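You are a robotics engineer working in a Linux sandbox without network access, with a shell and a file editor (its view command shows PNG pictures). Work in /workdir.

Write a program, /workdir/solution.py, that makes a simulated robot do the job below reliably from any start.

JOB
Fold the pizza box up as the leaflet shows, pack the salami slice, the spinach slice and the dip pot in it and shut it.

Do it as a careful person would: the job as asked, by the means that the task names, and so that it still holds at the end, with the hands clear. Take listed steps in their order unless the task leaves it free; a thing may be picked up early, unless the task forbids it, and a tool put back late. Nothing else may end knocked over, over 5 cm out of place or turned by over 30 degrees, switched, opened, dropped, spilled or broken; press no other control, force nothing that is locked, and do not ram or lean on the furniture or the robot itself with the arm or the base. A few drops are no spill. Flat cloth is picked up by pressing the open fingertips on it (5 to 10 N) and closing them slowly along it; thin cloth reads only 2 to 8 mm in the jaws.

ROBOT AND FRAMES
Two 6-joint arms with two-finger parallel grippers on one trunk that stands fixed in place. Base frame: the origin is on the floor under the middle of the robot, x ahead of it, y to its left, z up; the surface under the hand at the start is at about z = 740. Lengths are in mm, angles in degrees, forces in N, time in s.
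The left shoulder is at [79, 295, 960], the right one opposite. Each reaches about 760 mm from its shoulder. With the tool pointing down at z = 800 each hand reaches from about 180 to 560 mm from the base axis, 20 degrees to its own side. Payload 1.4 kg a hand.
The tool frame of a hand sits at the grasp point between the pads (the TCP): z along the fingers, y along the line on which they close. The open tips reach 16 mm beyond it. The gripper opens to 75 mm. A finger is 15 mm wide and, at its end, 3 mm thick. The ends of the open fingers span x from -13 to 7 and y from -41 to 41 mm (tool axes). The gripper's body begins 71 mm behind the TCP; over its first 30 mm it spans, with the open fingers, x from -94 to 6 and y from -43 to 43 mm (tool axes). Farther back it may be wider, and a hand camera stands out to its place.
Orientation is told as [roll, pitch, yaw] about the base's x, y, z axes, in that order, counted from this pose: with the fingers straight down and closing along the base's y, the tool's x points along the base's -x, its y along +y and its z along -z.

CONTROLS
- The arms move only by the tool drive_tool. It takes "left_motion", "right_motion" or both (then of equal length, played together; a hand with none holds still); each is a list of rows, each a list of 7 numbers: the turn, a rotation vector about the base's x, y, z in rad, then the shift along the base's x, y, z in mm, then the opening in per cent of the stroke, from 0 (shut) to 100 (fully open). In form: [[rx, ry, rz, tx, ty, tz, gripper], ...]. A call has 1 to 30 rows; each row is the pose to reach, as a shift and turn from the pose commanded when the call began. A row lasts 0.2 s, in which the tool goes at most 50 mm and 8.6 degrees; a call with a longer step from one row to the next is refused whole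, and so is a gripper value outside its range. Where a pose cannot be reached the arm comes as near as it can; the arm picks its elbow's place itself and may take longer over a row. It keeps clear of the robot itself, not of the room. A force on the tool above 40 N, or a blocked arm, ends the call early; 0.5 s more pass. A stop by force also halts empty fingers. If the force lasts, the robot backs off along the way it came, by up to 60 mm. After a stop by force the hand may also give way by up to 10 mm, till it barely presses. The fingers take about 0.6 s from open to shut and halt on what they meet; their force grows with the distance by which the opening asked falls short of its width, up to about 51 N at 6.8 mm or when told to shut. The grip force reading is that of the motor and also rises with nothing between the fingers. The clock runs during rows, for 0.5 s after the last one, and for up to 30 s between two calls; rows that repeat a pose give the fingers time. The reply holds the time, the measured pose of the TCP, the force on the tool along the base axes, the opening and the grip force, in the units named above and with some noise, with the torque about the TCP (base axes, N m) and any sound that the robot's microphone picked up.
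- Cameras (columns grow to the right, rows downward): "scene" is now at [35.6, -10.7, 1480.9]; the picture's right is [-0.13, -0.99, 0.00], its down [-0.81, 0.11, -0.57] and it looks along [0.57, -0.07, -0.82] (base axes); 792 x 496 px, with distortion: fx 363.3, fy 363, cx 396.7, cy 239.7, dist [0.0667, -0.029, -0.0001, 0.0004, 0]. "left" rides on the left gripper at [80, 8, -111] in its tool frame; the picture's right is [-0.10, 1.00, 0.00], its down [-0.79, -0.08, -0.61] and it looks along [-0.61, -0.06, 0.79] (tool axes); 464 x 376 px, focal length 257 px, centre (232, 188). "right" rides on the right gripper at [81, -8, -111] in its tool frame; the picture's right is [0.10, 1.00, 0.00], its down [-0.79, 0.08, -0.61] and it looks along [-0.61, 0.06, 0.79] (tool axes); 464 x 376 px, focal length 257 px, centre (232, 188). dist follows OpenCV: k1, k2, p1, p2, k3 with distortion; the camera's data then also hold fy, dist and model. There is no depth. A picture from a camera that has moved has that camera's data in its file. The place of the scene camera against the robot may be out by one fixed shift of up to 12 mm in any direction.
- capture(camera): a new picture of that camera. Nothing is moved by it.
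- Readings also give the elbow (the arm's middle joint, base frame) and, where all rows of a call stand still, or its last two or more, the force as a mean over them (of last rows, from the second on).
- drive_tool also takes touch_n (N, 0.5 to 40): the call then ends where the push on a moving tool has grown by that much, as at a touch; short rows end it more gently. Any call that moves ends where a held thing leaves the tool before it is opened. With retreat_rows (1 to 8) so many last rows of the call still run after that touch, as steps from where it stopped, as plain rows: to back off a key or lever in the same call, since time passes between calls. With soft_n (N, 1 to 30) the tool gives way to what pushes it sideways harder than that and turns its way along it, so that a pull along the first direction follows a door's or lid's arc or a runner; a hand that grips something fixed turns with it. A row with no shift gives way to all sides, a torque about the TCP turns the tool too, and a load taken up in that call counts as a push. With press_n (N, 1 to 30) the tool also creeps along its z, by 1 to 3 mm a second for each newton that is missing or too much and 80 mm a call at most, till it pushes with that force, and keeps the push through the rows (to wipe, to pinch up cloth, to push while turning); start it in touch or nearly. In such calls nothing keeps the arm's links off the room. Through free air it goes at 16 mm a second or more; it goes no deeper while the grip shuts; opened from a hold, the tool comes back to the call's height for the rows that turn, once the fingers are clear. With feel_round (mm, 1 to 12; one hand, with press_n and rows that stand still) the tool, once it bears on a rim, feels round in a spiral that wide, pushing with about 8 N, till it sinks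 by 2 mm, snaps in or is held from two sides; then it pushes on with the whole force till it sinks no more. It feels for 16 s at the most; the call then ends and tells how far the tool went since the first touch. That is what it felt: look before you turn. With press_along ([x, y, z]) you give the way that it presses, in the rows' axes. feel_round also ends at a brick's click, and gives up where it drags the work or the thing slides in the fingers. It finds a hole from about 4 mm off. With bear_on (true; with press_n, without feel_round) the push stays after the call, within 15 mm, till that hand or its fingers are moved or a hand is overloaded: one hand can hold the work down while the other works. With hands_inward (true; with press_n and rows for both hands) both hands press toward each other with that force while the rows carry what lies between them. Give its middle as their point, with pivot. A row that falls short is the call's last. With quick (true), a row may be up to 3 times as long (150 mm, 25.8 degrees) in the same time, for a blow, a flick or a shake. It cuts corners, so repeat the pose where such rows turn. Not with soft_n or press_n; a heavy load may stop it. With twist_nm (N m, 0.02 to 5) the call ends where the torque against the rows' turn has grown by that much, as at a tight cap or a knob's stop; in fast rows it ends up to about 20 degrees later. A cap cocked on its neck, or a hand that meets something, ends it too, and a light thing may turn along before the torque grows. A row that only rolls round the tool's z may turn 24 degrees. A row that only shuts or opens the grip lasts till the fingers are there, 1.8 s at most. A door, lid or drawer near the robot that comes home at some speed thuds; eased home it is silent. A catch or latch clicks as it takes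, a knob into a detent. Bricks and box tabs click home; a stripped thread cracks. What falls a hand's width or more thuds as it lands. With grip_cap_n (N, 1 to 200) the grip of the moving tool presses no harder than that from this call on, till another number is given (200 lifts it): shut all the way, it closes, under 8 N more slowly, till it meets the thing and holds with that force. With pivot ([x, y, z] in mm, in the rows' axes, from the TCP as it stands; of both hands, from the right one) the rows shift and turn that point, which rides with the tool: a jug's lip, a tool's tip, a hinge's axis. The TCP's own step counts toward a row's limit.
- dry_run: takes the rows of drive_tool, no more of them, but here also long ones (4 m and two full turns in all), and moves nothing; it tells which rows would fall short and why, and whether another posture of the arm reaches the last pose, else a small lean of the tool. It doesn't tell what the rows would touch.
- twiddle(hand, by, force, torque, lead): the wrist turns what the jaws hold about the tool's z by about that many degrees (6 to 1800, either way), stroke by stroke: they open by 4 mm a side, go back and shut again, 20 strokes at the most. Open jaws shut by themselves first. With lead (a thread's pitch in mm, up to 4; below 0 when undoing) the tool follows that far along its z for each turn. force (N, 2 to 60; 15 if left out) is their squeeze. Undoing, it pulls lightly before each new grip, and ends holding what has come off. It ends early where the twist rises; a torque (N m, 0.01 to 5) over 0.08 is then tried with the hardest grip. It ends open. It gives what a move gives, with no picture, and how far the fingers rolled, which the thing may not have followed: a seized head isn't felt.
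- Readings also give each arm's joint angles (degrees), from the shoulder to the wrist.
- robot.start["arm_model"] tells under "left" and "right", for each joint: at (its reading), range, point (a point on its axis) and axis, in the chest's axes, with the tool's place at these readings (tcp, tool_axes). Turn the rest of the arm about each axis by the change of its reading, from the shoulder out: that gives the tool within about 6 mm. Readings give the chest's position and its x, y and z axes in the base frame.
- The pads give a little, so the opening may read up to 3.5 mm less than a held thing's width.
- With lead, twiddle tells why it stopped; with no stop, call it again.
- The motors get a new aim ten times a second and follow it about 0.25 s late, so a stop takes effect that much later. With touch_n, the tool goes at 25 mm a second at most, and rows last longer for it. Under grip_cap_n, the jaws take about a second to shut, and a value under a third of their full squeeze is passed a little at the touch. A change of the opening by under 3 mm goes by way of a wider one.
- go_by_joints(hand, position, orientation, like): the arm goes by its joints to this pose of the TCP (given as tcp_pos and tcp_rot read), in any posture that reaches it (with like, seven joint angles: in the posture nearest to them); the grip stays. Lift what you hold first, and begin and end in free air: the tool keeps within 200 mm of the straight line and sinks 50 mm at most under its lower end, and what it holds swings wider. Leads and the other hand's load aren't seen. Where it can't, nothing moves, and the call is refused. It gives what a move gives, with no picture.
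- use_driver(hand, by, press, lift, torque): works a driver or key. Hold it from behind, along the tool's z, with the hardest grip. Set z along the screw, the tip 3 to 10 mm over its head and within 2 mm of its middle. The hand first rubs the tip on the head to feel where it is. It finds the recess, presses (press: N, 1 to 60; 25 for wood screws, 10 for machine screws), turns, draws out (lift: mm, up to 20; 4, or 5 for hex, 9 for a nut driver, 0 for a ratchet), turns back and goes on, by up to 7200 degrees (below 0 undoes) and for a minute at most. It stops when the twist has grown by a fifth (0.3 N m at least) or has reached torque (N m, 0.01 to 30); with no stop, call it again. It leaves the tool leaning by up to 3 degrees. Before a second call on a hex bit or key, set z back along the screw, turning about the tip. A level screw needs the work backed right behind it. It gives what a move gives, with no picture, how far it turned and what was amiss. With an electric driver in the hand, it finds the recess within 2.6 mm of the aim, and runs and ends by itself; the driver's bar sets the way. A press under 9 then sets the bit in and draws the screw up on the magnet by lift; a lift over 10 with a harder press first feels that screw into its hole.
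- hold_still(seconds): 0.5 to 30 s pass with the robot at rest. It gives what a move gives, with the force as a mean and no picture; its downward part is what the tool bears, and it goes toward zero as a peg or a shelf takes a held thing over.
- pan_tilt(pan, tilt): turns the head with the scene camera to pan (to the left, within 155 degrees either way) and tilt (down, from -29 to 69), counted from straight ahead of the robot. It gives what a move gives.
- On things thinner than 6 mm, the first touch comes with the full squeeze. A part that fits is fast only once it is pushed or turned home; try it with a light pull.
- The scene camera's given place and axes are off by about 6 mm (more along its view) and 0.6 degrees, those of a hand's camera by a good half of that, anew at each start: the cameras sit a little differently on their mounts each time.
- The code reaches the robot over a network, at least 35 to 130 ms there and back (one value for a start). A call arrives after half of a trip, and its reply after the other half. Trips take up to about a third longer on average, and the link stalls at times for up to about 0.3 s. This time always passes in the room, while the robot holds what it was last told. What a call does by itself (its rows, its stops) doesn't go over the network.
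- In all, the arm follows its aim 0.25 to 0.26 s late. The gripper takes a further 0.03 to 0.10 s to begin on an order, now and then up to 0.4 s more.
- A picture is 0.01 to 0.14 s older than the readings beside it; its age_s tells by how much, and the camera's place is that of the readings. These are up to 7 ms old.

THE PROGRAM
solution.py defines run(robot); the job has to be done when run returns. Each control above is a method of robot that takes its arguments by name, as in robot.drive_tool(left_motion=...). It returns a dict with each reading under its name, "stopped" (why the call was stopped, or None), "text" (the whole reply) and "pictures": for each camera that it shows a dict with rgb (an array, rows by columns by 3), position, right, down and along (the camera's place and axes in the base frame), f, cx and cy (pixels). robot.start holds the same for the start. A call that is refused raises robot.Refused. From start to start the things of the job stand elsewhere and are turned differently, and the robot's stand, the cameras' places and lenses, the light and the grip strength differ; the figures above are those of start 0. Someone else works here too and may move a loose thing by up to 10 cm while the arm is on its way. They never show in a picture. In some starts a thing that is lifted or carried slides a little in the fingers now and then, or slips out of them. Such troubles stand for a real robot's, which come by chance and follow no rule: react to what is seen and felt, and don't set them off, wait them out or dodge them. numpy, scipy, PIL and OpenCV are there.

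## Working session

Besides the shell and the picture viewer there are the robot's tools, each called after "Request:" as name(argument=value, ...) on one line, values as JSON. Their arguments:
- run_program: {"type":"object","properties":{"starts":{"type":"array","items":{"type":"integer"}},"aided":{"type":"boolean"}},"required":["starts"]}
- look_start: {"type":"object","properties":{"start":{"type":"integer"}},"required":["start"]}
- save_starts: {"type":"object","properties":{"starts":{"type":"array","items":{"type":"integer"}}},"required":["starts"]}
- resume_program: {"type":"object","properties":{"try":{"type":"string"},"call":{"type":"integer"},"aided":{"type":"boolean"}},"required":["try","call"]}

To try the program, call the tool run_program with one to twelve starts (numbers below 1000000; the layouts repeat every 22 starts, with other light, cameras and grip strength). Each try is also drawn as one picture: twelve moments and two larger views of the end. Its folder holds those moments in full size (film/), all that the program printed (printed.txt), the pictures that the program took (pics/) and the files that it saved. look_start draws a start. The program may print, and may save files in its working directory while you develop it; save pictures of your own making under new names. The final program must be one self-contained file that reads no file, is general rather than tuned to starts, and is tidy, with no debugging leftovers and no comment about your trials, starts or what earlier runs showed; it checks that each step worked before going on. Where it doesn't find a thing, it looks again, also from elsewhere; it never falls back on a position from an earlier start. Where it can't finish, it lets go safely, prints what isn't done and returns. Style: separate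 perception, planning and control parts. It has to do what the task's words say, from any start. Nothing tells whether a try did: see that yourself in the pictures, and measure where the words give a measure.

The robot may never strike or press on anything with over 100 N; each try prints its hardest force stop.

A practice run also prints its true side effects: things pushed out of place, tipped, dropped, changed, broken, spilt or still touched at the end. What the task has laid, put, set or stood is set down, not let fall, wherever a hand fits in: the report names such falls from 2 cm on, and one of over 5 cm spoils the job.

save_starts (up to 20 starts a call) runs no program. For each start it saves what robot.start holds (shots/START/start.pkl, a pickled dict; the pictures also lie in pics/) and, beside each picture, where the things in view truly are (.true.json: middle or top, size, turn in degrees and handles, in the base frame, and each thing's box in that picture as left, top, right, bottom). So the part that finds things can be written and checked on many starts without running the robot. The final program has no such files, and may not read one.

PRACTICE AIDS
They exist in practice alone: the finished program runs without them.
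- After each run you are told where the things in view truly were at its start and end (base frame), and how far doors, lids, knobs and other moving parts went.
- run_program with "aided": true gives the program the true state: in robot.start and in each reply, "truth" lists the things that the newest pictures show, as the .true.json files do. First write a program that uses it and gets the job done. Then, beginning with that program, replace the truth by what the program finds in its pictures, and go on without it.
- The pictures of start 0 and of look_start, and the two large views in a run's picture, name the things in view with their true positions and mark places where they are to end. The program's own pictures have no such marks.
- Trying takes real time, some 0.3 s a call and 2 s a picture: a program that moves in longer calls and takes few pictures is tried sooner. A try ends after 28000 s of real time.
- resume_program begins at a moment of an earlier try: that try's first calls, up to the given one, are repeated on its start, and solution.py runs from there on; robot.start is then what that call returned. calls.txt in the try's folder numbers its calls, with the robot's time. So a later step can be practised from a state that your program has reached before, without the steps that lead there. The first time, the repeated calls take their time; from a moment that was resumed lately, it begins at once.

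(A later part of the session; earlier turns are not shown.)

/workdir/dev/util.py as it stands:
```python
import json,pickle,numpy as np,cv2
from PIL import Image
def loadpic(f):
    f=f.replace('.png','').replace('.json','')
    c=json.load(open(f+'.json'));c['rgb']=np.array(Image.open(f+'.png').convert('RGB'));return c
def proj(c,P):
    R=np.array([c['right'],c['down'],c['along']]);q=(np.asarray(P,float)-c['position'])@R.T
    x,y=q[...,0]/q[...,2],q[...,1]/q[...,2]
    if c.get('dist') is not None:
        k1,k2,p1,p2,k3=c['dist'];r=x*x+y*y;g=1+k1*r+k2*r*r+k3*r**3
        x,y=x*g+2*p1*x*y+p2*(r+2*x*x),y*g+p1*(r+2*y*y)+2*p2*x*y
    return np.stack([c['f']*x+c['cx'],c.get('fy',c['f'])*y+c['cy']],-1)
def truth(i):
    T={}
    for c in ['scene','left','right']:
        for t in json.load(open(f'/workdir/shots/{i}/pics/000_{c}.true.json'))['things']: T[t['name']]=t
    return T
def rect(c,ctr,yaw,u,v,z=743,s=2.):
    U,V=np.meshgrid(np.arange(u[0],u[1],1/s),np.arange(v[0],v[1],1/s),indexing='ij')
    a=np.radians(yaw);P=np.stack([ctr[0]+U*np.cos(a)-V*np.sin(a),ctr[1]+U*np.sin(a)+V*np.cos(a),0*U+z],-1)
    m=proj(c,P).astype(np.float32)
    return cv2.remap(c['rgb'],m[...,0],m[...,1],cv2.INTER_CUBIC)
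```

```bash
cd /workdir; wc -l src/*.py dev/*.py; cat src/a_geom.py
```

```text
  232 src/a_geom.py
  225 src/c_plan.py
   81 src/d_ctrl.py
   23 dev/cal0.py
   36 dev/col0.py
   24 dev/e1.py
   18 dev/e2.py
   15 dev/e3.py
   15 dev/e4.py
   32 dev/e5.py
   11 dev/e6.py
   27 dev/e7.py
    9 dev/e8.py
   52 dev/fit0.py
   99 dev/k0.py
   39 dev/k1.py
   58 dev/k2.py
   25 dev/mock.py
   19 dev/mont.py
   40 dev/tap.py
   22 dev/util.py
   68 dev/x0.py
    5 dev/x1.py
   22 dev/x2.py
   21 dev/x3.py
   34 dev/x4.py
   11 dev/x5.py
 1263 total
"""Folds a pizza box from its flat blank, packs two slices and a dip pot in it and shuts it.

Parts: geometry and models, perception, planning, control, and the job itself.
Lengths are in mm, angles in degrees, forces in N. Poses are 4 x 4 matrices.
The box frame lies on the table under the middle of the box's floor:
x to the box's right, y toward the lid, z up.
"""
import itertools
from dataclasses import dataclass, field, replace

import cv2
import numpy as np
from scipy.optimize import least_squares
from scipy.spatial.transform import Rotation

# =====================================================================================
# Geometry and models
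# =====================================================================================

X, Y, UP = np.eye(3)
NOWHERE = np.zeros(3)
HANDS = ("left", "right")
TABLE = 740.0


def sind(angle):
    return np.sin(np.radians(angle))


def cosd(angle):
    return np.cos(np.radians(angle))


def atand(rise, run):
    return np.degrees(np.arctan2(rise, run))


def unit(vector):
    vector = np.asarray(vector, float)
    return vector / np.linalg.norm(vector, axis=-1, keepdims=True)


def turn(axis, angle):
    """Rotation matrix about an axis; an array of angles gives an array of matrices."""
    cross = np.cross(np.eye(3), unit(axis))
    angle = np.asarray(angle, float)[..., None, None]
    return np.eye(3) + sind(angle) * cross + (1 - cosd(angle)) * (cross @ cross)


def from_vector(degrees):
    return Rotation.from_rotvec(degrees, degrees=True).as_matrix()


def to_vector(matrix):
    return Rotation.from_matrix(matrix).as_rotvec(degrees=True)


def frame(z, x):
    """Axes with the given z, and x as near as may be to the given one."""
    z, x = unit(z), np.asarray(x, float)
    x = unit(x - z * (x @ z))
    return np.column_stack([x, np.cross(z, x), z])


def pose(axes, place):
    axes, place = np.asarray(axes), np.asarray(place)
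    result = np.zeros(np.broadcast_shapes(axes.shape[:-2], place.shape[:-1]) + (4, 4))
    result[..., :3, :3], result[..., :3, 3], result[..., 3, 3] = axes, place, 1
    return result


def shift(vector):
    return pose(np.eye(3), vector)


def on_table(x, y, yaw, height=0.0):
    return pose(turn(UP, yaw), [x, y, TABLE + height])


def yaw_of(matrix):
    return atand(matrix[1, 0], matrix[0, 0])


def carry(where, points):
    """Points given in a frame, in the axes in which that frame is given."""
    return np.asarray(points, float) @ where[:3, :3].T + where[:3, 3]


def apart(first, second):
    """The distance and the angle between two poses."""
    return np.linalg.norm([(second - first)[:3, 3], to_vector(second[:3, :3] @ first[:3, :3].T)], axis=1)


def between(first, second, share):
    spin = to_vector(second[:3, :3] @ first[:3, :3].T)
    return pose(from_vector(share * spin) @ first[:3, :3], (first + share * (second - first))[:3, 3])


invert = np.linalg.inv
STROKE = 75.0
TIP = shift([0, 0, 16.0])


def hand_balls(side):
    """Balls that cover a hand: x, y, z from between the fingertips, radius, share of the gap in y."""
    finger = [(0, 1, -8, 6), (-9, 3, -26, 9), (-4, 6, -50, 11), (-30, 6, -50, 13),
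              (-6, 11, -74, 14), (-40, 11, -72, 14), (-78, 11, -76, 15)]
    balls = [(x, s * y, z, r, s / 2) for x, y, z, r in finger for s in (-1, 1)]
    balls += [(x, y, -96, 14, 0) for x in (-84, -44, -5) for y in (-29, 0, 29)]
    balls += [(-44, 0, z, 32, 0) for z in (-128, -160, -192)]
    balls += [(88, 8 * side, -133, 20, 0), (25, 3 * side, -137, 9, 0), (52, 5 * side, -137, 9, 0)]
    return np.array(balls, float)


class Arm:
    """One arm's kinematics. Poses are those of the point between the fingertips."""

    LOW = np.array([-148, -88, 22, -88, 2, -118.0])
    HIGH = np.array([173, 118, 175, 88, 178, 118.0])
    STIFFNESS = np.radians([80, 80, 80, 10, 10, 10.0]) * 1000
    UPPER, FORE, BEND, WRIST = 264.0, 252.24, 13.76, 74.1
    HAND = np.array([43.9, 0, 182.3])

    def __init__(self, name):
        self.name = name
        self.side = 1.0 if name == "left" else -1.0
        self.base = np.array([60, 300 * self.side, 960.0])
        self.offsets = np.zeros(6)
        self.shape = hand_balls(self.side)
        self.radii = np.r_[self.shape[:, 3], 33, 33, 30, [37] * 10]

    def chain(self, q):
        """The tip's pose, and a point on each joint's axis and that axis, at joint angles q."""
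        q, s = np.asarray(q, float), self.side
        swing = turn(UP, -s * q[..., 0])
        upper, fore, wrist = (swing @ turn(Y, q[..., 1:k].sum(-1)) for k in (2, 3, 4))
        hand = wrist @ turn(X, -s * (q[..., 4] - 90)) @ turn(UP, -s * q[..., 5])
        shoulder = self.base + 20 * swing[..., 0]
        elbow = shoulder + self.UPPER * upper[..., 2]
        pitch = elbow + fore @ np.array([-60, 0, 245.0])
        yaw = pitch + self.WRIST * wrist[..., 2]
        points = np.stack([self.base + 0 * shoulder, shoulder, elbow, pitch, yaw, yaw], -2)
        axes = np.stack([-s * swing[..., 2], *[swing[..., 1]] * 3, -s * wrist[..., 0], -s * hand[..., 2]], -2)
        return pose(hand, yaw + hand @ self.HAND), points, axes

    def forward(self, q):
        return self.chain(q)[0]

    def joints(self, tip):
        """Joint angles for a tip pose; beyond reach the elbow comes out below its range."""
        s, axes = self.side, tip[..., :3, :3]
        centre = tip[..., :3, 3] - axes @ self.HAND - self.base
        swing = atand(centre[..., 1], centre[..., 0])
        axes = turn(UP, -swing) @ axes
        pitch = atand(axes[..., 0, 2], axes[..., 2, 2]) % 360
        lean = np.degrees(np.arcsin(np.clip(axes[..., 1, 2], -1, 1)))
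        axes = turn(X, lean) @ turn(Y, -pitch) @ axes
        roll = atand(axes[..., 1, 0], axes[..., 0, 0])
        out = np.hypot(centre[..., 0], centre[..., 1]) - 20 - self.WRIST * sind(pitch)
        rise = centre[..., 2] - self.WRIST * cosd(pitch)
        stretch = (out ** 2 + rise ** 2 - self.UPPER ** 2 - self.FORE ** 2) / (2 * self.UPPER * self.FORE)
        bend = np.degrees(np.arccos(np.clip(stretch, -1, 1)))
        lift = atand(out, rise) - atand(self.FORE * sind(bend), self.UPPER + self.FORE * cosd(bend))
        elbow = bend + self.BEND - 40 * np.maximum(stretch - 1, 0)
        return np.stack([-s * swing, lift, elbow, pitch - lift - elbow, 90 + s * lean, -s * roll], -1)

    def slack(self, q):
        """Degrees left to the nearest end of a joint's range."""
        return np.minimum(q - self.LOW, self.HIGH - q).min(-1)

    def aim(self, q, force, point):
        """The angles to ask of the soft joints so that, standing at q, they exert a force at a point."""
        _, points, axes = self.chain(q)
        levers = np.cross(axes, point[..., None, :] - points)
        return q - self.offsets + (levers * force[..., None, :]).sum(-1) / self.STIFFNESS

    def balls(self, q, gap):
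        """Middles of the balls (of size self.radii) that cover hand, wrist and forearm."""
        tip, points, axes = self.chain(q)
        local = self.shape[:, :3] + np.asarray(gap, float)[..., None, None] * self.shape[:, 4:] * Y
        hand = local @ np.swapaxes(tip[..., :3, :3], -1, -2) + tip[..., None, :3, 3]
        elbow, pitch, yaw = (points[..., k, :] for k in (2, 3, 4))
        rest = [yaw + self.side * d * axes[..., 4, :] for d in (45, 75, 0)]
        rest += [pitch + d * axes[..., 3, :] for d in (-12, 12)]
        rest += [pitch + t * (elbow - pitch) for t in np.linspace(0.13, 1, 8)]
        return np.concatenate([hand, np.stack(rest, -2)], -2)


ARMS = {name: Arm(name) for name in HANDS}
CARD = 3.0


@dataclass
class Panel:
    """A panel of the flat blank: its crease's middle, the way out from it, and its outline."""
    parent: str
    crease: tuple
    out: tuple
    outline: list


def blank():
    def whole(half):
        return half + [(-x, y) for x, y in half[::-1]]

    panels = {
        "floor": Panel("", (0, 0), (1, 0), whole([(91.5, -96.5), (91.5, 96.5)])),
        "front wall": Panel("floor", (0, -96.5), (0, -1), whole([(93, -145.5), (93, -96.5)])),
        "wall top": Panel("front wall", (0, -145.5), (0, -1), whole([(89, -152.5), (89, -145.5)])),
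        "inner wall": Panel("wall top", (0, -152.5), (0, -1), whole(
            [(33, -199.5), (33, -202.3), (68, -202.3), (68, -199.5), (86, -199.5), (89, -152.5)])),
        "back wall": Panel("floor", (0, 96.5), (0, 1), whole([(91.5, 96.5), (91.5, 145.5)])),
        "lid": Panel("back wall", (0, 145.5), (0, 1), whole([(87, 145.5), (87, 329)])),
        "lid flap": Panel("lid", (0, 329), (0, 1), whole([(82, 329), (71, 369)])),
    }
    for name, s in (("right", 1), ("left", -1)):
        def mirror(*points):
            return [(s * x, y) for x, y in points][::s]

        side = name + " side"
        panels[side] = Panel("floor", (s * 91.5, 0), (s, 0), mirror(
            (91.5, -93.5), (141, -93.5), (141, 93.5), (91.5, 93.5)))
        panels[name + " front ear"] = Panel(side, (s * 116, -93.5), (0, -1), mirror(
            (94, -93.5), (94, -153.5), (128, -153.5), (139.3, -133), (139.3, -93.5)))
        panels[name + " back ear"] = Panel(side, (s * 116, 93.5), (0, 1), mirror(
            (94, 93.5), (139.3, 93.5), (139.3, 128), (128, 148.5), (94, 148.5)))
        panels[name + " lid wing"] = Panel("lid", (s * 87, 250), (s, 0), mirror(
            (87, 148), (100, 154), (112, 167), (121, 181), (128, 196), (128, 308), (87, 322)))
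    return panels


PANELS = blank()
```

```bash
cd /workdir; cat src/c_plan.py src/d_ctrl.py
```

```text
# =====================================================================================
# Planning
# =====================================================================================

@dataclass
class Key:
    """A moment of a hand's way: where a fingertip is (finger -1 or 1 along the tool's y,
    0 for the middle), the tool's axes, the gap, and the force that this tip exerts."""
    point: np.ndarray
    axes: np.ndarray
    gap: float
    force: np.ndarray = field(default_factory=NOWHERE.copy)
    finger: int = 0
    shut: bool = False

    def tip(self):
        return pose(self.axes, self.point - self.axes[:, 1] * self.finger * self.gap / 2)

    def placed(self, where):
        axes = where[:3, :3]
        return replace(self, point=carry(where, self.point), axes=axes @ self.axes, force=axes @ self.force)

    def moved(self, by, **changes):
        return replace(self, point=self.point + by, **changes)

    def but(self, **changes):
        return replace(self, **changes)


class Flap:
    """How one hand stands up a panel that lies flat on the table, in the box frame.

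    The hand straddles the panel and leans about the crease. `slide` picks the place along
    the crease, `facing` the side of the camera and `tilt` a slant along the crease."""

    PRESS, LEAN, SPRING = 17.0, 52.0, 430.0

    def __init__(self, name, facing, tilt, slide):
        panel = PANELS[name]
        self.out = np.array([*panel.out, 0.0])
        self.axis = np.cross(self.out, UP)
        self.origin = np.array([*panel.crease, CARD / 2]) + slide * self.axis
        self.length = 47.0 if name == "inner wall" else np.max((np.array(panel.outline) - panel.crease) @ panel.out)
        self.upright = frame(-UP * cosd(tilt) - facing * self.axis * sind(tilt), facing * self.axis)
        self.outer = int(np.sign(self.upright[:, 1] @ self.out))

    def key(self, radius, angle, lean, gap, down=0.0, finger=0, off=0.0, shut=False):
        """A tip `radius` from the crease on the panel raised by `angle`, `off` its middle plane."""
        point = self.origin + turn(self.axis, angle) @ (radius * self.out + off * UP)
        return Key(point, turn(self.axis, lean) @ self.upright, gap, -down * UP, finger * self.outer, shut)

    def reach(self):
        """Sets the inner tip on the crease and the outer tip on the table beyond the panel's edge."""
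        touch = self.key(-2, 0, -4, self.length + 7, 0, -1, CARD / 2)
        return [touch.moved(75 * UP), touch.moved(8 * UP), touch, touch.but(force=-self.PRESS * UP)]

    def crimp(self, leans):
        """With the outer pad on the edge, the panel follows the lean."""
        keys = [self.key(-1, 0, lean, self.length - 1, self.PRESS, -1, CARD / 2, True) for lean in leans]
        return [key.but(force=key.force - self.out * np.interp(lean, [-3, -1, 15, 30], [0, 3, 3, 0]))
                for key, lean in zip(keys, leans)]

    def lift(self):
        """Stages of the lean, each with its grip force: the inner tip bears more as the edge rises."""
        return [(self.crimp([-3] * 5), 8), (self.crimp([-1]), 17), (self.crimp([1]), 18), (self.crimp([3, 5]), 21),
                (self.crimp([7, 9, 11, 13, 16, 20, 25, 30, 36, 42, 48]), 23)]

    def regrip(self, rest):
        """Lets the panel spring back to its rest and straddles it anew, touching nothing."""
        loose = [self.key(-1, 0, rest + 6, self.length + 6, 0, -1, 4)] * 3
        return self.crimp([40, rest + 12, rest + 6]) + loose + [self.key(-7, 0, lean, self.length + 18, 0, -1, 6)
                                                                for lean in (rest + 6, rest, 10, 4, 0)]

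    def stand(self, rest):
        """The edge sticks on the outer pad while the jaws shut, which stands the panel up between them."""
        depth = min(self.length * sind(rest) - 1, 18)
        keys = [self.key(self.length, angle, 0, max(depth * cosd(angle) / sind(angle) - 2, 4), 4, 1, -CARD / 2)
                .moved(-depth * UP) for angle in np.linspace(rest, 72, 10)]
        wide = keys[0].moved(10 * self.out, gap=keys[0].gap + 20, force=-UP)
        return [wide, wide, keys[0].but(force=-UP)] + keys + [self.pinch(self.length - depth, 84)] * 3

    def pinch(self, radius, angle, down=4.0):
        return self.key(radius, angle, angle - 90, CARD, down, shut=True)

    def bend(self, radius, angle):
        """Leans the pinched panel over, then lets the outer tip press it on to `angle`."""
        last = min(angle, 90 + self.LEAN)
        keys = [self.pinch(radius, a, 4 + (a - 90) / 6) for a in np.linspace(90, last, 8)[1:]]
        if angle > last:
            height = radius * sind(angle) - CARD / 2 * (cosd(angle) + 1)
            clear = (self.length - radius) * sind(angle - last) + CARD
            gap = max(height / sind(self.LEAN) - 2.5, clear)
            low = self.key(radius, angle, self.LEAN, gap, 18, 1, -CARD / 2)
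            keys += [low.but(force=low.force - 2 * self.out)] * 4
        return keys

    def ease(self, radius, angle, rest):
        """Follows the panel back to where it rests and lets it go gently."""
        keys = [self.pinch(radius, a, 3 + (a - rest - 10) / 5) for a in np.linspace(min(angle, 90 + self.LEAN), rest + 10, 7)]
        keys += [self.key(radius, rest + 6, max(rest - 84, -9), gap) for gap in (8, 16, 24, 32, 40, 48, 48)]
        return keys + [keys[-1].moved(45 * UP)]

    def outline(self):
        radius = self.length - 16
        return self.reach()[::2] + self.crimp([22, self.LEAN]) + self.bend(radius, 160)[-5::4]


def pointing(heading, tilt, roll):
    """Tool axes: fingers down, slanted by `tilt` toward `heading`; at no roll the camera trails."""
    return turn(UP, heading) @ turn(Y, -tilt) @ np.diag([-1.0, 1, -1]) @ turn(UP, roll)


class Ear:
    """The hand pinches an ear from above and turns about its crease, which keeps the side wall steady."""

    RADIUS, HEIGHT, SIDE = 33.0, 29.0, 84.0

    def __init__(self, name, facing, tilt):
        sx, sy = np.sign(PANELS[name].crease)
        self.root = pose(turn(Y, sx * (90 - self.SIDE)), [91.5 * sx, 93.5 * sy, CARD / 2])
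        self.sense, self.ahead = sx * sy, sy * Y
        self.upright = frame(self.ahead * sind(tilt) - UP * cosd(tilt), facing * self.ahead)
        self.radius = self.RADIUS + 4 * facing

    def key(self, angle, gap=None):
        key = Key(self.radius * self.ahead + self.HEIGHT * UP, self.upright, gap or CARD, shut=gap is None)
        return key.placed(self.root @ pose(turn(UP, self.sense * angle), NOWHERE))

    def reach(self, angle):
        return [self.key(angle, 36).moved(50 * UP), *(self.key(angle, gap) for gap in (36, 36, 24, 12))]

    def fold(self, first, last):
        return [self.key(angle) for angle in np.linspace(first, last, int(abs(last - first) / 7) + 2)]

    def leave(self, angle):
        keys = [self.key(angle, gap) for gap in (8, 16, 24, 32, 32)]
        return keys + [keys[-1].moved(50 * UP)]


BEAM = np.array([[-65, -405, 798], [160, 405, 893.0]])


def box_distance(points, low, high):
    outside = np.maximum(low - points, points - high)
    return np.linalg.norm(np.maximum(outside, 0), axis=-1) + np.minimum(outside.max(-1), 0)


class Room:
    """What the arms have to keep clear of."""

    def __init__(self):
        self.leaflet = None

    def trunk(self, balls):
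        distance = box_distance(balls, *BEAM)
        for arm in ARMS.values():
            distance = np.minimum(distance, box_distance(balls, arm.base - [10, 10, 70], arm.base + 10) - 45)
        return distance

    def fixtures(self, balls):
        """The leaflet is a wedge behind its foot line."""
        x, y, z = np.moveaxis(carry(invert(self.leaflet), balls), -1, 0)
        faces = np.stack([z * sind(20) - y * cosd(20), z - 265, np.abs(x) - 210], -1)
        return np.linalg.norm(np.maximum(faces, 0), axis=-1) + np.minimum(faces.max(-1), 0)

    def margin(self, arm, q, gap, aim=None, other=None):
        """The least of the joints' slack in degrees and half the clearance in mm, for each posture."""
        balls = arm.balls(q, gap)
        clear = np.minimum(self.trunk(balls), self.fixtures(balls) - 10) - arm.radii
        clear[..., 6:] = np.minimum(clear[..., 6:], (balls[..., 2] - TABLE - arm.radii)[..., 6:] * 2)
        aim = q - arm.offsets if aim is None else aim
        clear = np.minimum(clear, self.trunk(arm.balls(aim, gap)) - arm.radii)
        if other is not None:
            apart = np.linalg.norm(balls[..., None, :] - other, axis=-1) - arm.radii
            clear = np.minimum(clear, apart.min(-1) - arm.radii - 10)
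        return np.minimum(np.minimum(arm.slack(aim), arm.slack(q - arm.offsets)), clear.min(-1) / 2)

    def rate(self, arm, keys, where, other=None):
        """The margin along a way given in the frame `where` (or in each of an array of frames)."""
        where = where[..., None, :, :]
        q = arm.joints(where @ np.array([key.tip() for key in keys]))
        forces = (where[..., :3, :3] @ np.array([key.force for key in keys])[..., None])[..., 0]
        points = (where @ np.array([[*key.point, 1] for key in keys])[..., None])[..., :3, 0]
        margin = self.margin(arm, q, [key.gap for key in keys], arm.aim(q, forces, points), other).min(-1)
        return np.where(np.abs(np.diff(q[..., 5], axis=-1)).max(-1, initial=0) > 120, -50, margin)

    def route(self, arm, start, goal, gap, other, things):
        """A way by the joints through free air, above `things` (points) and clear of the other arm."""
        def margins(q):
            balls = arm.balls(q, gap)
            over = balls[..., 2] - TABLE - 45
            if len(things):
                over = np.minimum(over, np.linalg.norm(balls[..., None, :] - things, axis=-1).min(-1) - 8)
            return np.minimum(self.margin(arm, q, gap, other=other), (over - arm.radii).min(-1) / 2)

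        def fill(corners):
            legs = []
            for a, b in zip(corners, corners[1:]):
                tips = arm.forward(np.linspace(a, b, 9))
                way = np.linalg.norm(np.diff(tips[:, :3, 3], axis=0), axis=1).max() * 8
                spin = np.linalg.norm(to_vector(tips[1:, :3, :3] @ np.swapaxes(tips[:-1, :3, :3], 1, 2)), axis=1).max() * 8
                legs.append(np.linspace(a, b, int(max(way / 30, spin / 7)) + 2)[1:])
            return np.vstack(legs)

        def raised(q, by):
            return q + np.array([0, -0.6, -0.4, min(1, (80 - q[3]) / by), 0, 0]) * by

        enough = min(8, margins(np.array([start, goal])).min() - 0.5)
        middle = (start + goal) / 2
        detours = [[], [raised(middle, 10)], [raised(start, 12), raised(goal, 12)],
                   [raised(start, 30), raised(goal, 30)], [raised(start, 15), PARKED, raised(goal, 15)]]
        dice = np.random.default_rng(0)
        detours += [[raised(middle, 20) + dice.normal(0, 20, 6)] for _ in range(60)]
        best = (-np.inf, None)
        for detour in detours:
            way = fill([start, *detour, goal])
            best = max(best, (margins(way).min(), way), key=lambda pair: pair[0])
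            if best[0] >= enough:
                break
        return best[1]


PARKED = np.array([0, -20, 100, 70, 90, 0.0])


# =====================================================================================
# Control
# =====================================================================================

class Trouble(Exception):
    """A move or a step did not go as planned."""


class Driver:
    """Turns keys into the robot's rows and keeps track of what each arm was last told."""

    DOWNWARD = np.diag([-1.0, 1, -1])

    def __init__(self, robot):
        self.robot, self.reply = robot, robot.start
        self.told = {hand: self.reading(hand) for hand in HANDS}
        self.opening = {hand: min(self.gap(hand), STROKE) for hand in HANDS}

    def reading(self, hand):
        axes = Rotation.from_euler("xyz", self.reply[hand + "_tcp_rot"], degrees=True).as_matrix()
        return pose(axes @ self.DOWNWARD, self.reply[hand + "_tcp_pos"])

    def read_joints(self, hand):
        return ARMS[hand].joints(self.reading(hand) @ TIP)

    def joints(self, hand):
        return self.read_joints(hand) + ARMS[hand].offsets

    def tip(self, hand):
        return ARMS[hand].forward(self.joints(hand))

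    def gap(self, hand):
        return self.reply[hand + "_finger_gap"]

    def balls(self, hand):
        return ARMS[hand].balls(self.joints(hand), self.gap(hand))

    def play(self, ways, where, speed=30.0, **options):
        """Moves hands through their keys, given in the frame `where`, by at most `speed` mm a row."""
        aims = {}
        for hand, keys in ways.items():
            arm, keys = ARMS[hand], [key.placed(where) for key in keys]
            aims[hand] = [(arm.aim(arm.joints(key.tip()), key.force, key.point), 0 if key.shut else key.gap)
                          for key in keys]
        self.follow(aims, speed, **options)

    def follow(self, aims, speed=45.0, **options):
        """Moves hands together through their pairs of joint aims and openings."""
        rows, before = [], {hand: (self.told[hand], self.opening[hand]) for hand in aims}
        for moment in zip(*aims.values()):
            after = {hand: (ARMS[hand].forward(q) @ invert(TIP), opening) for hand, (q, opening) in zip(aims, moment)}
            count = 1 + max(int(max(apart(before[hand][0], after[hand][0]) / [speed, 8])) for hand in aims)
            for t in np.arange(1, count + 1) / count:
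                rows.append({hand: (between(before[hand][0], after[hand][0], t),
                                    (1 - t) * before[hand][1] + t * after[hand][1]) for hand in aims})
            before = after
        for first in range(0, len(rows), 30):
            self.send(rows[first:first + 30], options)

    def send(self, rows, options):
        motions = {}
        for hand in rows[0]:
            start = self.told[hand]
            motions[hand + "_motion"] = [
                [*np.radians(to_vector(goal[:3, :3] @ start[:3, :3].T)).tolist(), *(goal - start)[:3, 3].tolist(),
                 float(np.clip(100 * opening / STROKE, 0, 100))] for goal, opening in (row[hand] for row in rows)]
        try:
            self.reply = self.robot.drive_tool(**motions, **options)
        except self.robot.Refused as refusal:
            raise Trouble(f"a move was refused: {refusal}")
        for hand, (goal, opening) in rows[-1].items():
            self.told[hand], self.opening[hand] = goal, opening
        if self.reply["stopped"] or "out of reach" in self.reply["text"]:
            for hand in HANDS if self.reply["stopped"] else rows[-1]:
                self.told[hand] = self.reading(hand)
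            raise Trouble(f"a move ended early: {self.reply['stopped'] or 'out of reach'}")

    def grip(self, hand, opening, **options):
        self.send([{hand: (self.told[hand], opening)}], options)
```

```bash
cd /workdir; cat dev/tap.py dev/x0.py dev/x4.py dev/mk dev/lg dev/mock.py
```

```text
# ---------------- dev only ----------------
import pickle
class Tap:
    def __init__(s,r):
        s.r=r;s.start=r.start;s.Refused=r.Refused;s.n=0;s.T={};s.log=[];s.f=open('log.txt','w');s.prev={};s.note(r.start,'start',{})
        global TAP;TAP=s
    def say(s,*a): print(*a,file=s.f,flush=True)
    def box(s):
        t=s.T['pizza box'];return on_table(*t['centre'][:2],t['yaw'])
    def angle(s,n): return s.T[n]['now']
    def note(s,o,name,k):
        for t in o.get('truth') or []: s.T[t['name'].replace('pizza box ','')]=t
        if 'left_tcp_pos' in o: s.o=o
        s.log.append(dict(n=s.n,o={k:v for k,v in s.o.items() if k not in('pictures','truth')},T=dict(s.T)))
        out=[s.n]
        for h in HANDS:
            if h+'_motion' in k:
                out+=[h[0],'g%.0f/%.0f'%(o[h+'_finger_gap'],o[h+'_gripper_force'])]
                if 'pizza box' in s.T:
                    B=invert(s.box());d=Driver.__new__(Driver);d.reply=o
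                    out+=['F%d,%d,%d'%tuple((B[:3,:3]@o[h+'_wrist_force']).round()),'@%d,%d,%d'%tuple((B@d.tip(h))[:3,3].round())]
        for n,t in s.T.items():
            v='%.0f'%t['now'] if 'now' in t else '%d,%d,%d'%(*t['centre'][:2],t['yaw'])+('/%d'%t['tilt'] if t.get('tilt') else '') if n=='pizza box' else None
            if v in('-0','1','-1'): v='0'
            if v and s.prev.get(n,'0')!=v: out.append(''.join(w[0] for w in n.split())+'='+v)
            s.prev[n]=v
        ex=[l for l in o.get('text','').split('\n') if l and not l.startswith(('left_','right_','clock','chest','head','left joints','right joints'))]
        if name in('drive_tool','hold_still'): out+=ex
        if len(out)>1: s.say(*out)
    def __getattr__(s,name):
        def call(**k):
            o=getattr(s.r,name)(**k);s.n+=1;s.note(o,name,k);return o
        return call
def run(robot):
    t=Tap(robot)
    try: main(t)
    except Trouble as e: t.say('TROUBLE',e)
    finally: pickle.dump(t.log,open('log.pkl','wb'))
class Ex:
    def __init__(s,t):
        s.t=t;s.d=Driver(t);s.room=Room();s.room.leaflet=on_table(605,340,-40)@shift([0,-96,0]);s.held=None
        ARMS['left'].offsets=np.array([0.54,-0.7,1.5,-2.16,1.68,0.37]);ARMS['right'].offsets=np.array([-1.36,0.55,-1.33,3.6,0.18,-0.88])
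    def other(s,h): return s.d.balls('left' if h=='right' else 'right')
    def play(s,h,keys,speed=30,W=None,**o):
        w={h:keys};W=s.t.box() if W is None else W
        if s.held and s.held[0]!=h:
            k=s.held[1].placed(invert(W));w[s.held[0]]=[k.but(force=k.force-.8*x.force*[1,1,0]) for x in keys]
        s.d.play(w,W,speed,**o)
    def travel(s,h,q,gap):
        a=ARMS[h];s.d.follow({h:[(x-a.offsets,gap) for x in s.room.route(a,s.d.joints(h),q,gap,s.other(h),[])]})
    def to(s,h,key): s.travel(h,ARMS[h].joints(s.t.box()@key.tip()),key.gap)
    def park(s,h): s.travel(h,PARKED,s.d.opening[h])
    def cap(s,*c):
        for x in c: s.t.capture(camera=x)
    def pick(s,n,slides,hands=HANDS):
        r,h,*v=max((int(s.room.rate(ARMS[h],Flap(n,f,ti,sl).outline(),s.t.box()))-abs(ti)*.5-abs(sl)*.15,h,f,ti,sl) for h in hands for f in(1,-1) for ti in(-16,-8,0,8,16) for sl in slides)
        s.t.say(n,r,h,v);f=Flap(n,*v);f.name=n;return h,f
    def raise_(s,h,f):
        d,B=s.d,s.t.box
        s.crimp(h,f)
        s.play(h,f.stand(max(10,s.t.angle(f.name))),grip_cap_n=200);d.grip(h,0)
        return (invert(B())@d.tip(h))[2,3]-1.5
    def flap(s,n,angle,wait,slides=(-40,0,40),hands=HANDS):
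        h,f=s.pick(n,slides,hands);r=s.raise_(h,f);W=s.t.box();rest=.59*angle
        s.play(h,f.bend(r,angle),W=W)
        if wait: s.d.reply=s.t.hold_still(seconds=wait)
        s.play(h,f.ease(r,angle,rest),W=W)
    def heading(s,h,p):
        v=invert(s.t.box())[:3,:3]@(carry(s.t.box(),p)-ARMS[h].base);return atand(v[1],v[0])
    def hold(s,h,keys,F=12,pts=None):
        o='left' if h=='right' else 'right';B=s.t.box();A=ARMS[o];a=ARMS[h]
        ob=A.balls(A.joints(B@np.array([k.tip() for k in keys])),[k.gap for k in keys])
        pts=pts or list(itertools.product((-50,0,50),(-30,20,70)))
        C=[(Key(np.array([*p,3.]),pointing(hd,ti,ro),0,-F*UP),ti*.15) for p in pts for hd in range(0,360,45) for ti in(10,20,32) for ro in(-90,-45,0,45,90,180)]
        q=a.joints(B@np.array([k.tip() for k,_ in C]));T=a.forward(q);aim=a.aim(q,np.tile(-F*UP,(len(q),1)),T[:,:3,3])
        m=np.min([s.room.margin(a,q,0,aim,b) for b in ob],0)
        lb=carry(invert(B),a.balls(q,0));lb[...,0]=abs(lb[...,0]);m=np.minimum(m,(box_distance(lb,np.array([88,-150,0]),np.array([108,150,52]))-a.radii).min(-1))
        i=np.argmax(np.minimum(m,14)-[c for _,c in C]);k=C[i][0];s.t.say('hold',int(m[i]),k.point,C[i][1]/.15)
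        s.to(h,k.moved(80*UP));s.play(h,[k.moved(8*UP,force=NOWHERE),k.moved(-3*UP,force=NOWHERE),k.but(force=k.force/3),k],10);s.held=(h,k.placed(s.t.box()))
    def unhold(s):
        h,k=s.held;s.held=None;s.play(h,[k.but(force=NOWHERE),k.moved(80*UP,force=NOWHERE)],20,np.eye(4));s.park(h)
    def best(s,h,cands):
        r,c=max(((min(12,int(s.room.rate(ARMS[h],keys,s.t.box(),s.other(h))))-cost,c) for c,keys,cost in cands),key=lambda x:x[0])
        s.t.say('best',r,c);return c
    def wait(s,x): s.d.reply=s.t.hold_still(seconds=x)
    def ear(s,n,final,hands=HANDS,wait=8):
        way=lambda E,a,b:E.reach(a)[:1]+E.fold(a,b)[::4]+[E.key(b)]
        def stroke(h,a,b): return max((min(12,int(s.room.rate(ARMS[h],way(Ear(n,fa,ti),a,b),s.t.box())))-abs(ti)*.2,fa,ti,a,b) for fa in(1,-1) for ti in range(-30,31,10))
        C=[(h,[stroke(h,0,final)]) for h in hands]+[(h,[stroke(h,0,m),stroke(h,.6*m+10,final)]) for h in hands for m in(60,70,80,90,105,120)]
        h,S=max(C,key=lambda c:min(x[0] for x in c[1])-2*len(c[1]));s.t.say(n,h,S)
        s.hold('left' if h=='right' else 'right',sum((way(Ear(n,fa,ti),a,b) for _,fa,ti,a,b in S),[]))
        for _,fa,ti,a,b in S:
            E=Ear(n,fa,ti);s.to(h,E.reach(a)[0]);s.cap(h);s.play(h,E.reach(a),15);s.d.grip(h,0,grip_cap_n=200);s.play(h,E.fold(a,b));s.wait(wait)
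            s.play(h,E.fold(b,b*.6+4)+E.leave(b*.6),15)
        s.cap(h);s.park(h);s.unhold()
    def crimp(s,h,f):
        d,B=s.d,s.t.box
        s.to(h,f.reach()[0])
        for n in range(4):
            s.play(h,f.reach()[1:],15);W=B()
            for k,c in f.lift():
                s.play(h,k,W=W,grip_cap_n=c)
                if d.gap(h)<f.length-17: break
            else: break
            s.play(h,[f.reach()[1]]*3)
        s.play(h,f.regrip(19),W=W)
def front(tilt,facing,slide=0):
    f=Flap('front wall',facing,tilt,slide)
    def K(s,z,lean,gap,fs,fz,finger=-1,shut=False):
        return Key(f.origin-s*f.out+z*UP,turn(f.axis,lean)@f.upright,gap,-fs*f.out+fz*UP,finger*f.outer,shut)
    d=lambda a:np.array([-cosd(a),sind(a)])
    def P(a1,a2,a3,r,off): return 49*d(a1)+7*d(a1+a2)+r*d(a1+a2+a3)-off*d(a1+a2+a3+90)
    W={}
    W['reach']=[K(-122,70,-24,0,0,0),K(-120,8,-24,0,0,0),K(-116,0,-24,0,0,-1),K(-102,0,-24,0,2,0)]
    W['up']=[]
    for a in np.linspace(0,78,14):
        le=np.interp(a,[30,78],[-24,-15]);F=np.interp(a,[0,40,78],[5,3.5,3]),np.interp(a,[0,15,70],[0,1.5,0])
        W['up'].append(K(*(P(a,min(a,6),16+min(a,14),47,0)-11*d(90+le)-7*d(180+le)),le,0,*F))
    W['over']=[]
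    for p in np.linspace(38,140,14):
        a1=84;a2=np.interp(p,[38,74,180],[7,16,90]);tip=P(a1,a2,p-a2,37,np.interp(p,[35,90],[4,1.5]));l=tip-P(a1,a2,0,0,0)
        F=np.linalg.solve([[tip[1],-tip[0]],[l[1],-l[0]]],[.28,np.interp(p-a2,[16,46,140],[0,.24,.42])])
        W['over'].append(K(*tip,np.interp(p,[35,100],[-15,0]),max(0,tip[0]+np.interp(p,[35,100],[-25,24])),*F))
    a=W['over'][-1];s,z=tip
    W['close']=[K(s+(8.5-s)*t,z+(17-z)*min(1,1.5*t),0,a.gap+(10-a.gap)*t,F[0]*(1-t),-6) for t in np.linspace(0,1,9)[1:]]
    W['pinch']=[K(3.5,17,0,10,0,-6,0,True)]*3
    W['press']=[K(3.5,17,0,10,0,-15,0,True)]*3
    W['leave']=[K(3.5,17,0,10,0,0,0,True)]+[K(3.5,17,0,40,0,0,0)]*3+[K(3.5,80,0,40,0,0,0)]
    return W
def roll(e,h):
    W=front(*e.best(h,[((ti,fa),sum(front(ti,fa).values(),[])[::3],abs(ti)*.3) for ti in range(-30,31,6) for fa in(1,-1)]))
    e.hold('left',sum(W.values(),[])[::4],16);e.cap('left');e.to(h,W['reach'][0])
    for n,ks in W.items():
        e.t.say(n)
        for i in range(0,len(ks),7): e.play(h,ks[i:i+7],12)
        e.cap(h)
def main(t):
    e=Ex(t);d=e.d;e.cap('scene','left')
    e.ear('right front ear',142);e.ear('left front ear',142);e.cap('scene')
    roll(e,'right');e.park('right');e.unhold();e.cap('scene')
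#!/bin/bash
cd /workdir; cat src/a_geom.py src/c_plan.py src/d_ctrl.py dev/tap.py $(for f in "$@"; do echo dev/$f.py; done) > solution.py
#!/usr/bin/env python3
import sys,glob
R=sorted(glob.glob('/workdir/runs/*'))[-1] if len(sys.argv)<2 or sys.argv[1]=='-' else glob.glob(f'/workdir/runs/{int(sys.argv[1]):03d}_*')[0]
print(R);print(open(R+'/log.txt').read())
"""offline kinematic check: python3 mock.py START | python3 mock.py RUNNO CALL"""
import sys,os,runpy,pickle,glob,numpy as np
sys.path.insert(0,'/workdir/dev')
from k0 import Rt,rpy,Ro,margin,HANDS
from util import truth
class Mock:
    class Refused(Exception): pass
    def __init__(s,st): s.start=st;s.o=dict(st);s.n=0
    def out(s): s.n+=1;s.o=dict(s.o,text='',stopped=None);return s.o
    def drive_tool(s,**k):
        for h in HANDS:
            if h+'_motion' in k:
                p,R=np.array(s.o[h+'_tcp_pos']),Rt(s.o[h+'_tcp_rot']);s.o=dict(s.o)
                m=min(margin(h,p+r[3:6],Ro.from_rotvec(r[:3]).as_matrix()@R) for r in k[h+'_motion']);r=k[h+'_motion'][-1]
                if m<0: print(s.n+1,'UNREACHABLE',h,m)
                s.o[h+'_tcp_pos']=list(p+r[3:6]);s.o[h+'_tcp_rot']=list(rpy(Ro.from_rotvec(r[:3]).as_matrix()@R));s.o[h+'_finger_gap']=r[6]*.75
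        return s.out()
    def capture(s,camera): return dict(s.out(),pictures={camera:None})
    def __getattr__(s,n): return lambda **k:s.out()
if len(sys.argv)==2:
    i=int(sys.argv[1]);st=pickle.load(open(f'/workdir/shots/{i}/start.pkl','rb'));st['truth']=list(truth(i).values())
else:
    L=pickle.load(open(glob.glob(f'/workdir/runs/{int(sys.argv[1]):03d}_*')[0]+'/log.pkl','rb'));e=L[int(sys.argv[2])];st=dict(e['o'],text='',truth=list(e['T'].values()))
os.chdir('/tmp');runpy.run_path('/workdir/solution.py')['run'](Mock(st))
print(*[l for l in open('log.txt') if not l[0].isdigit()],'mock done')
```

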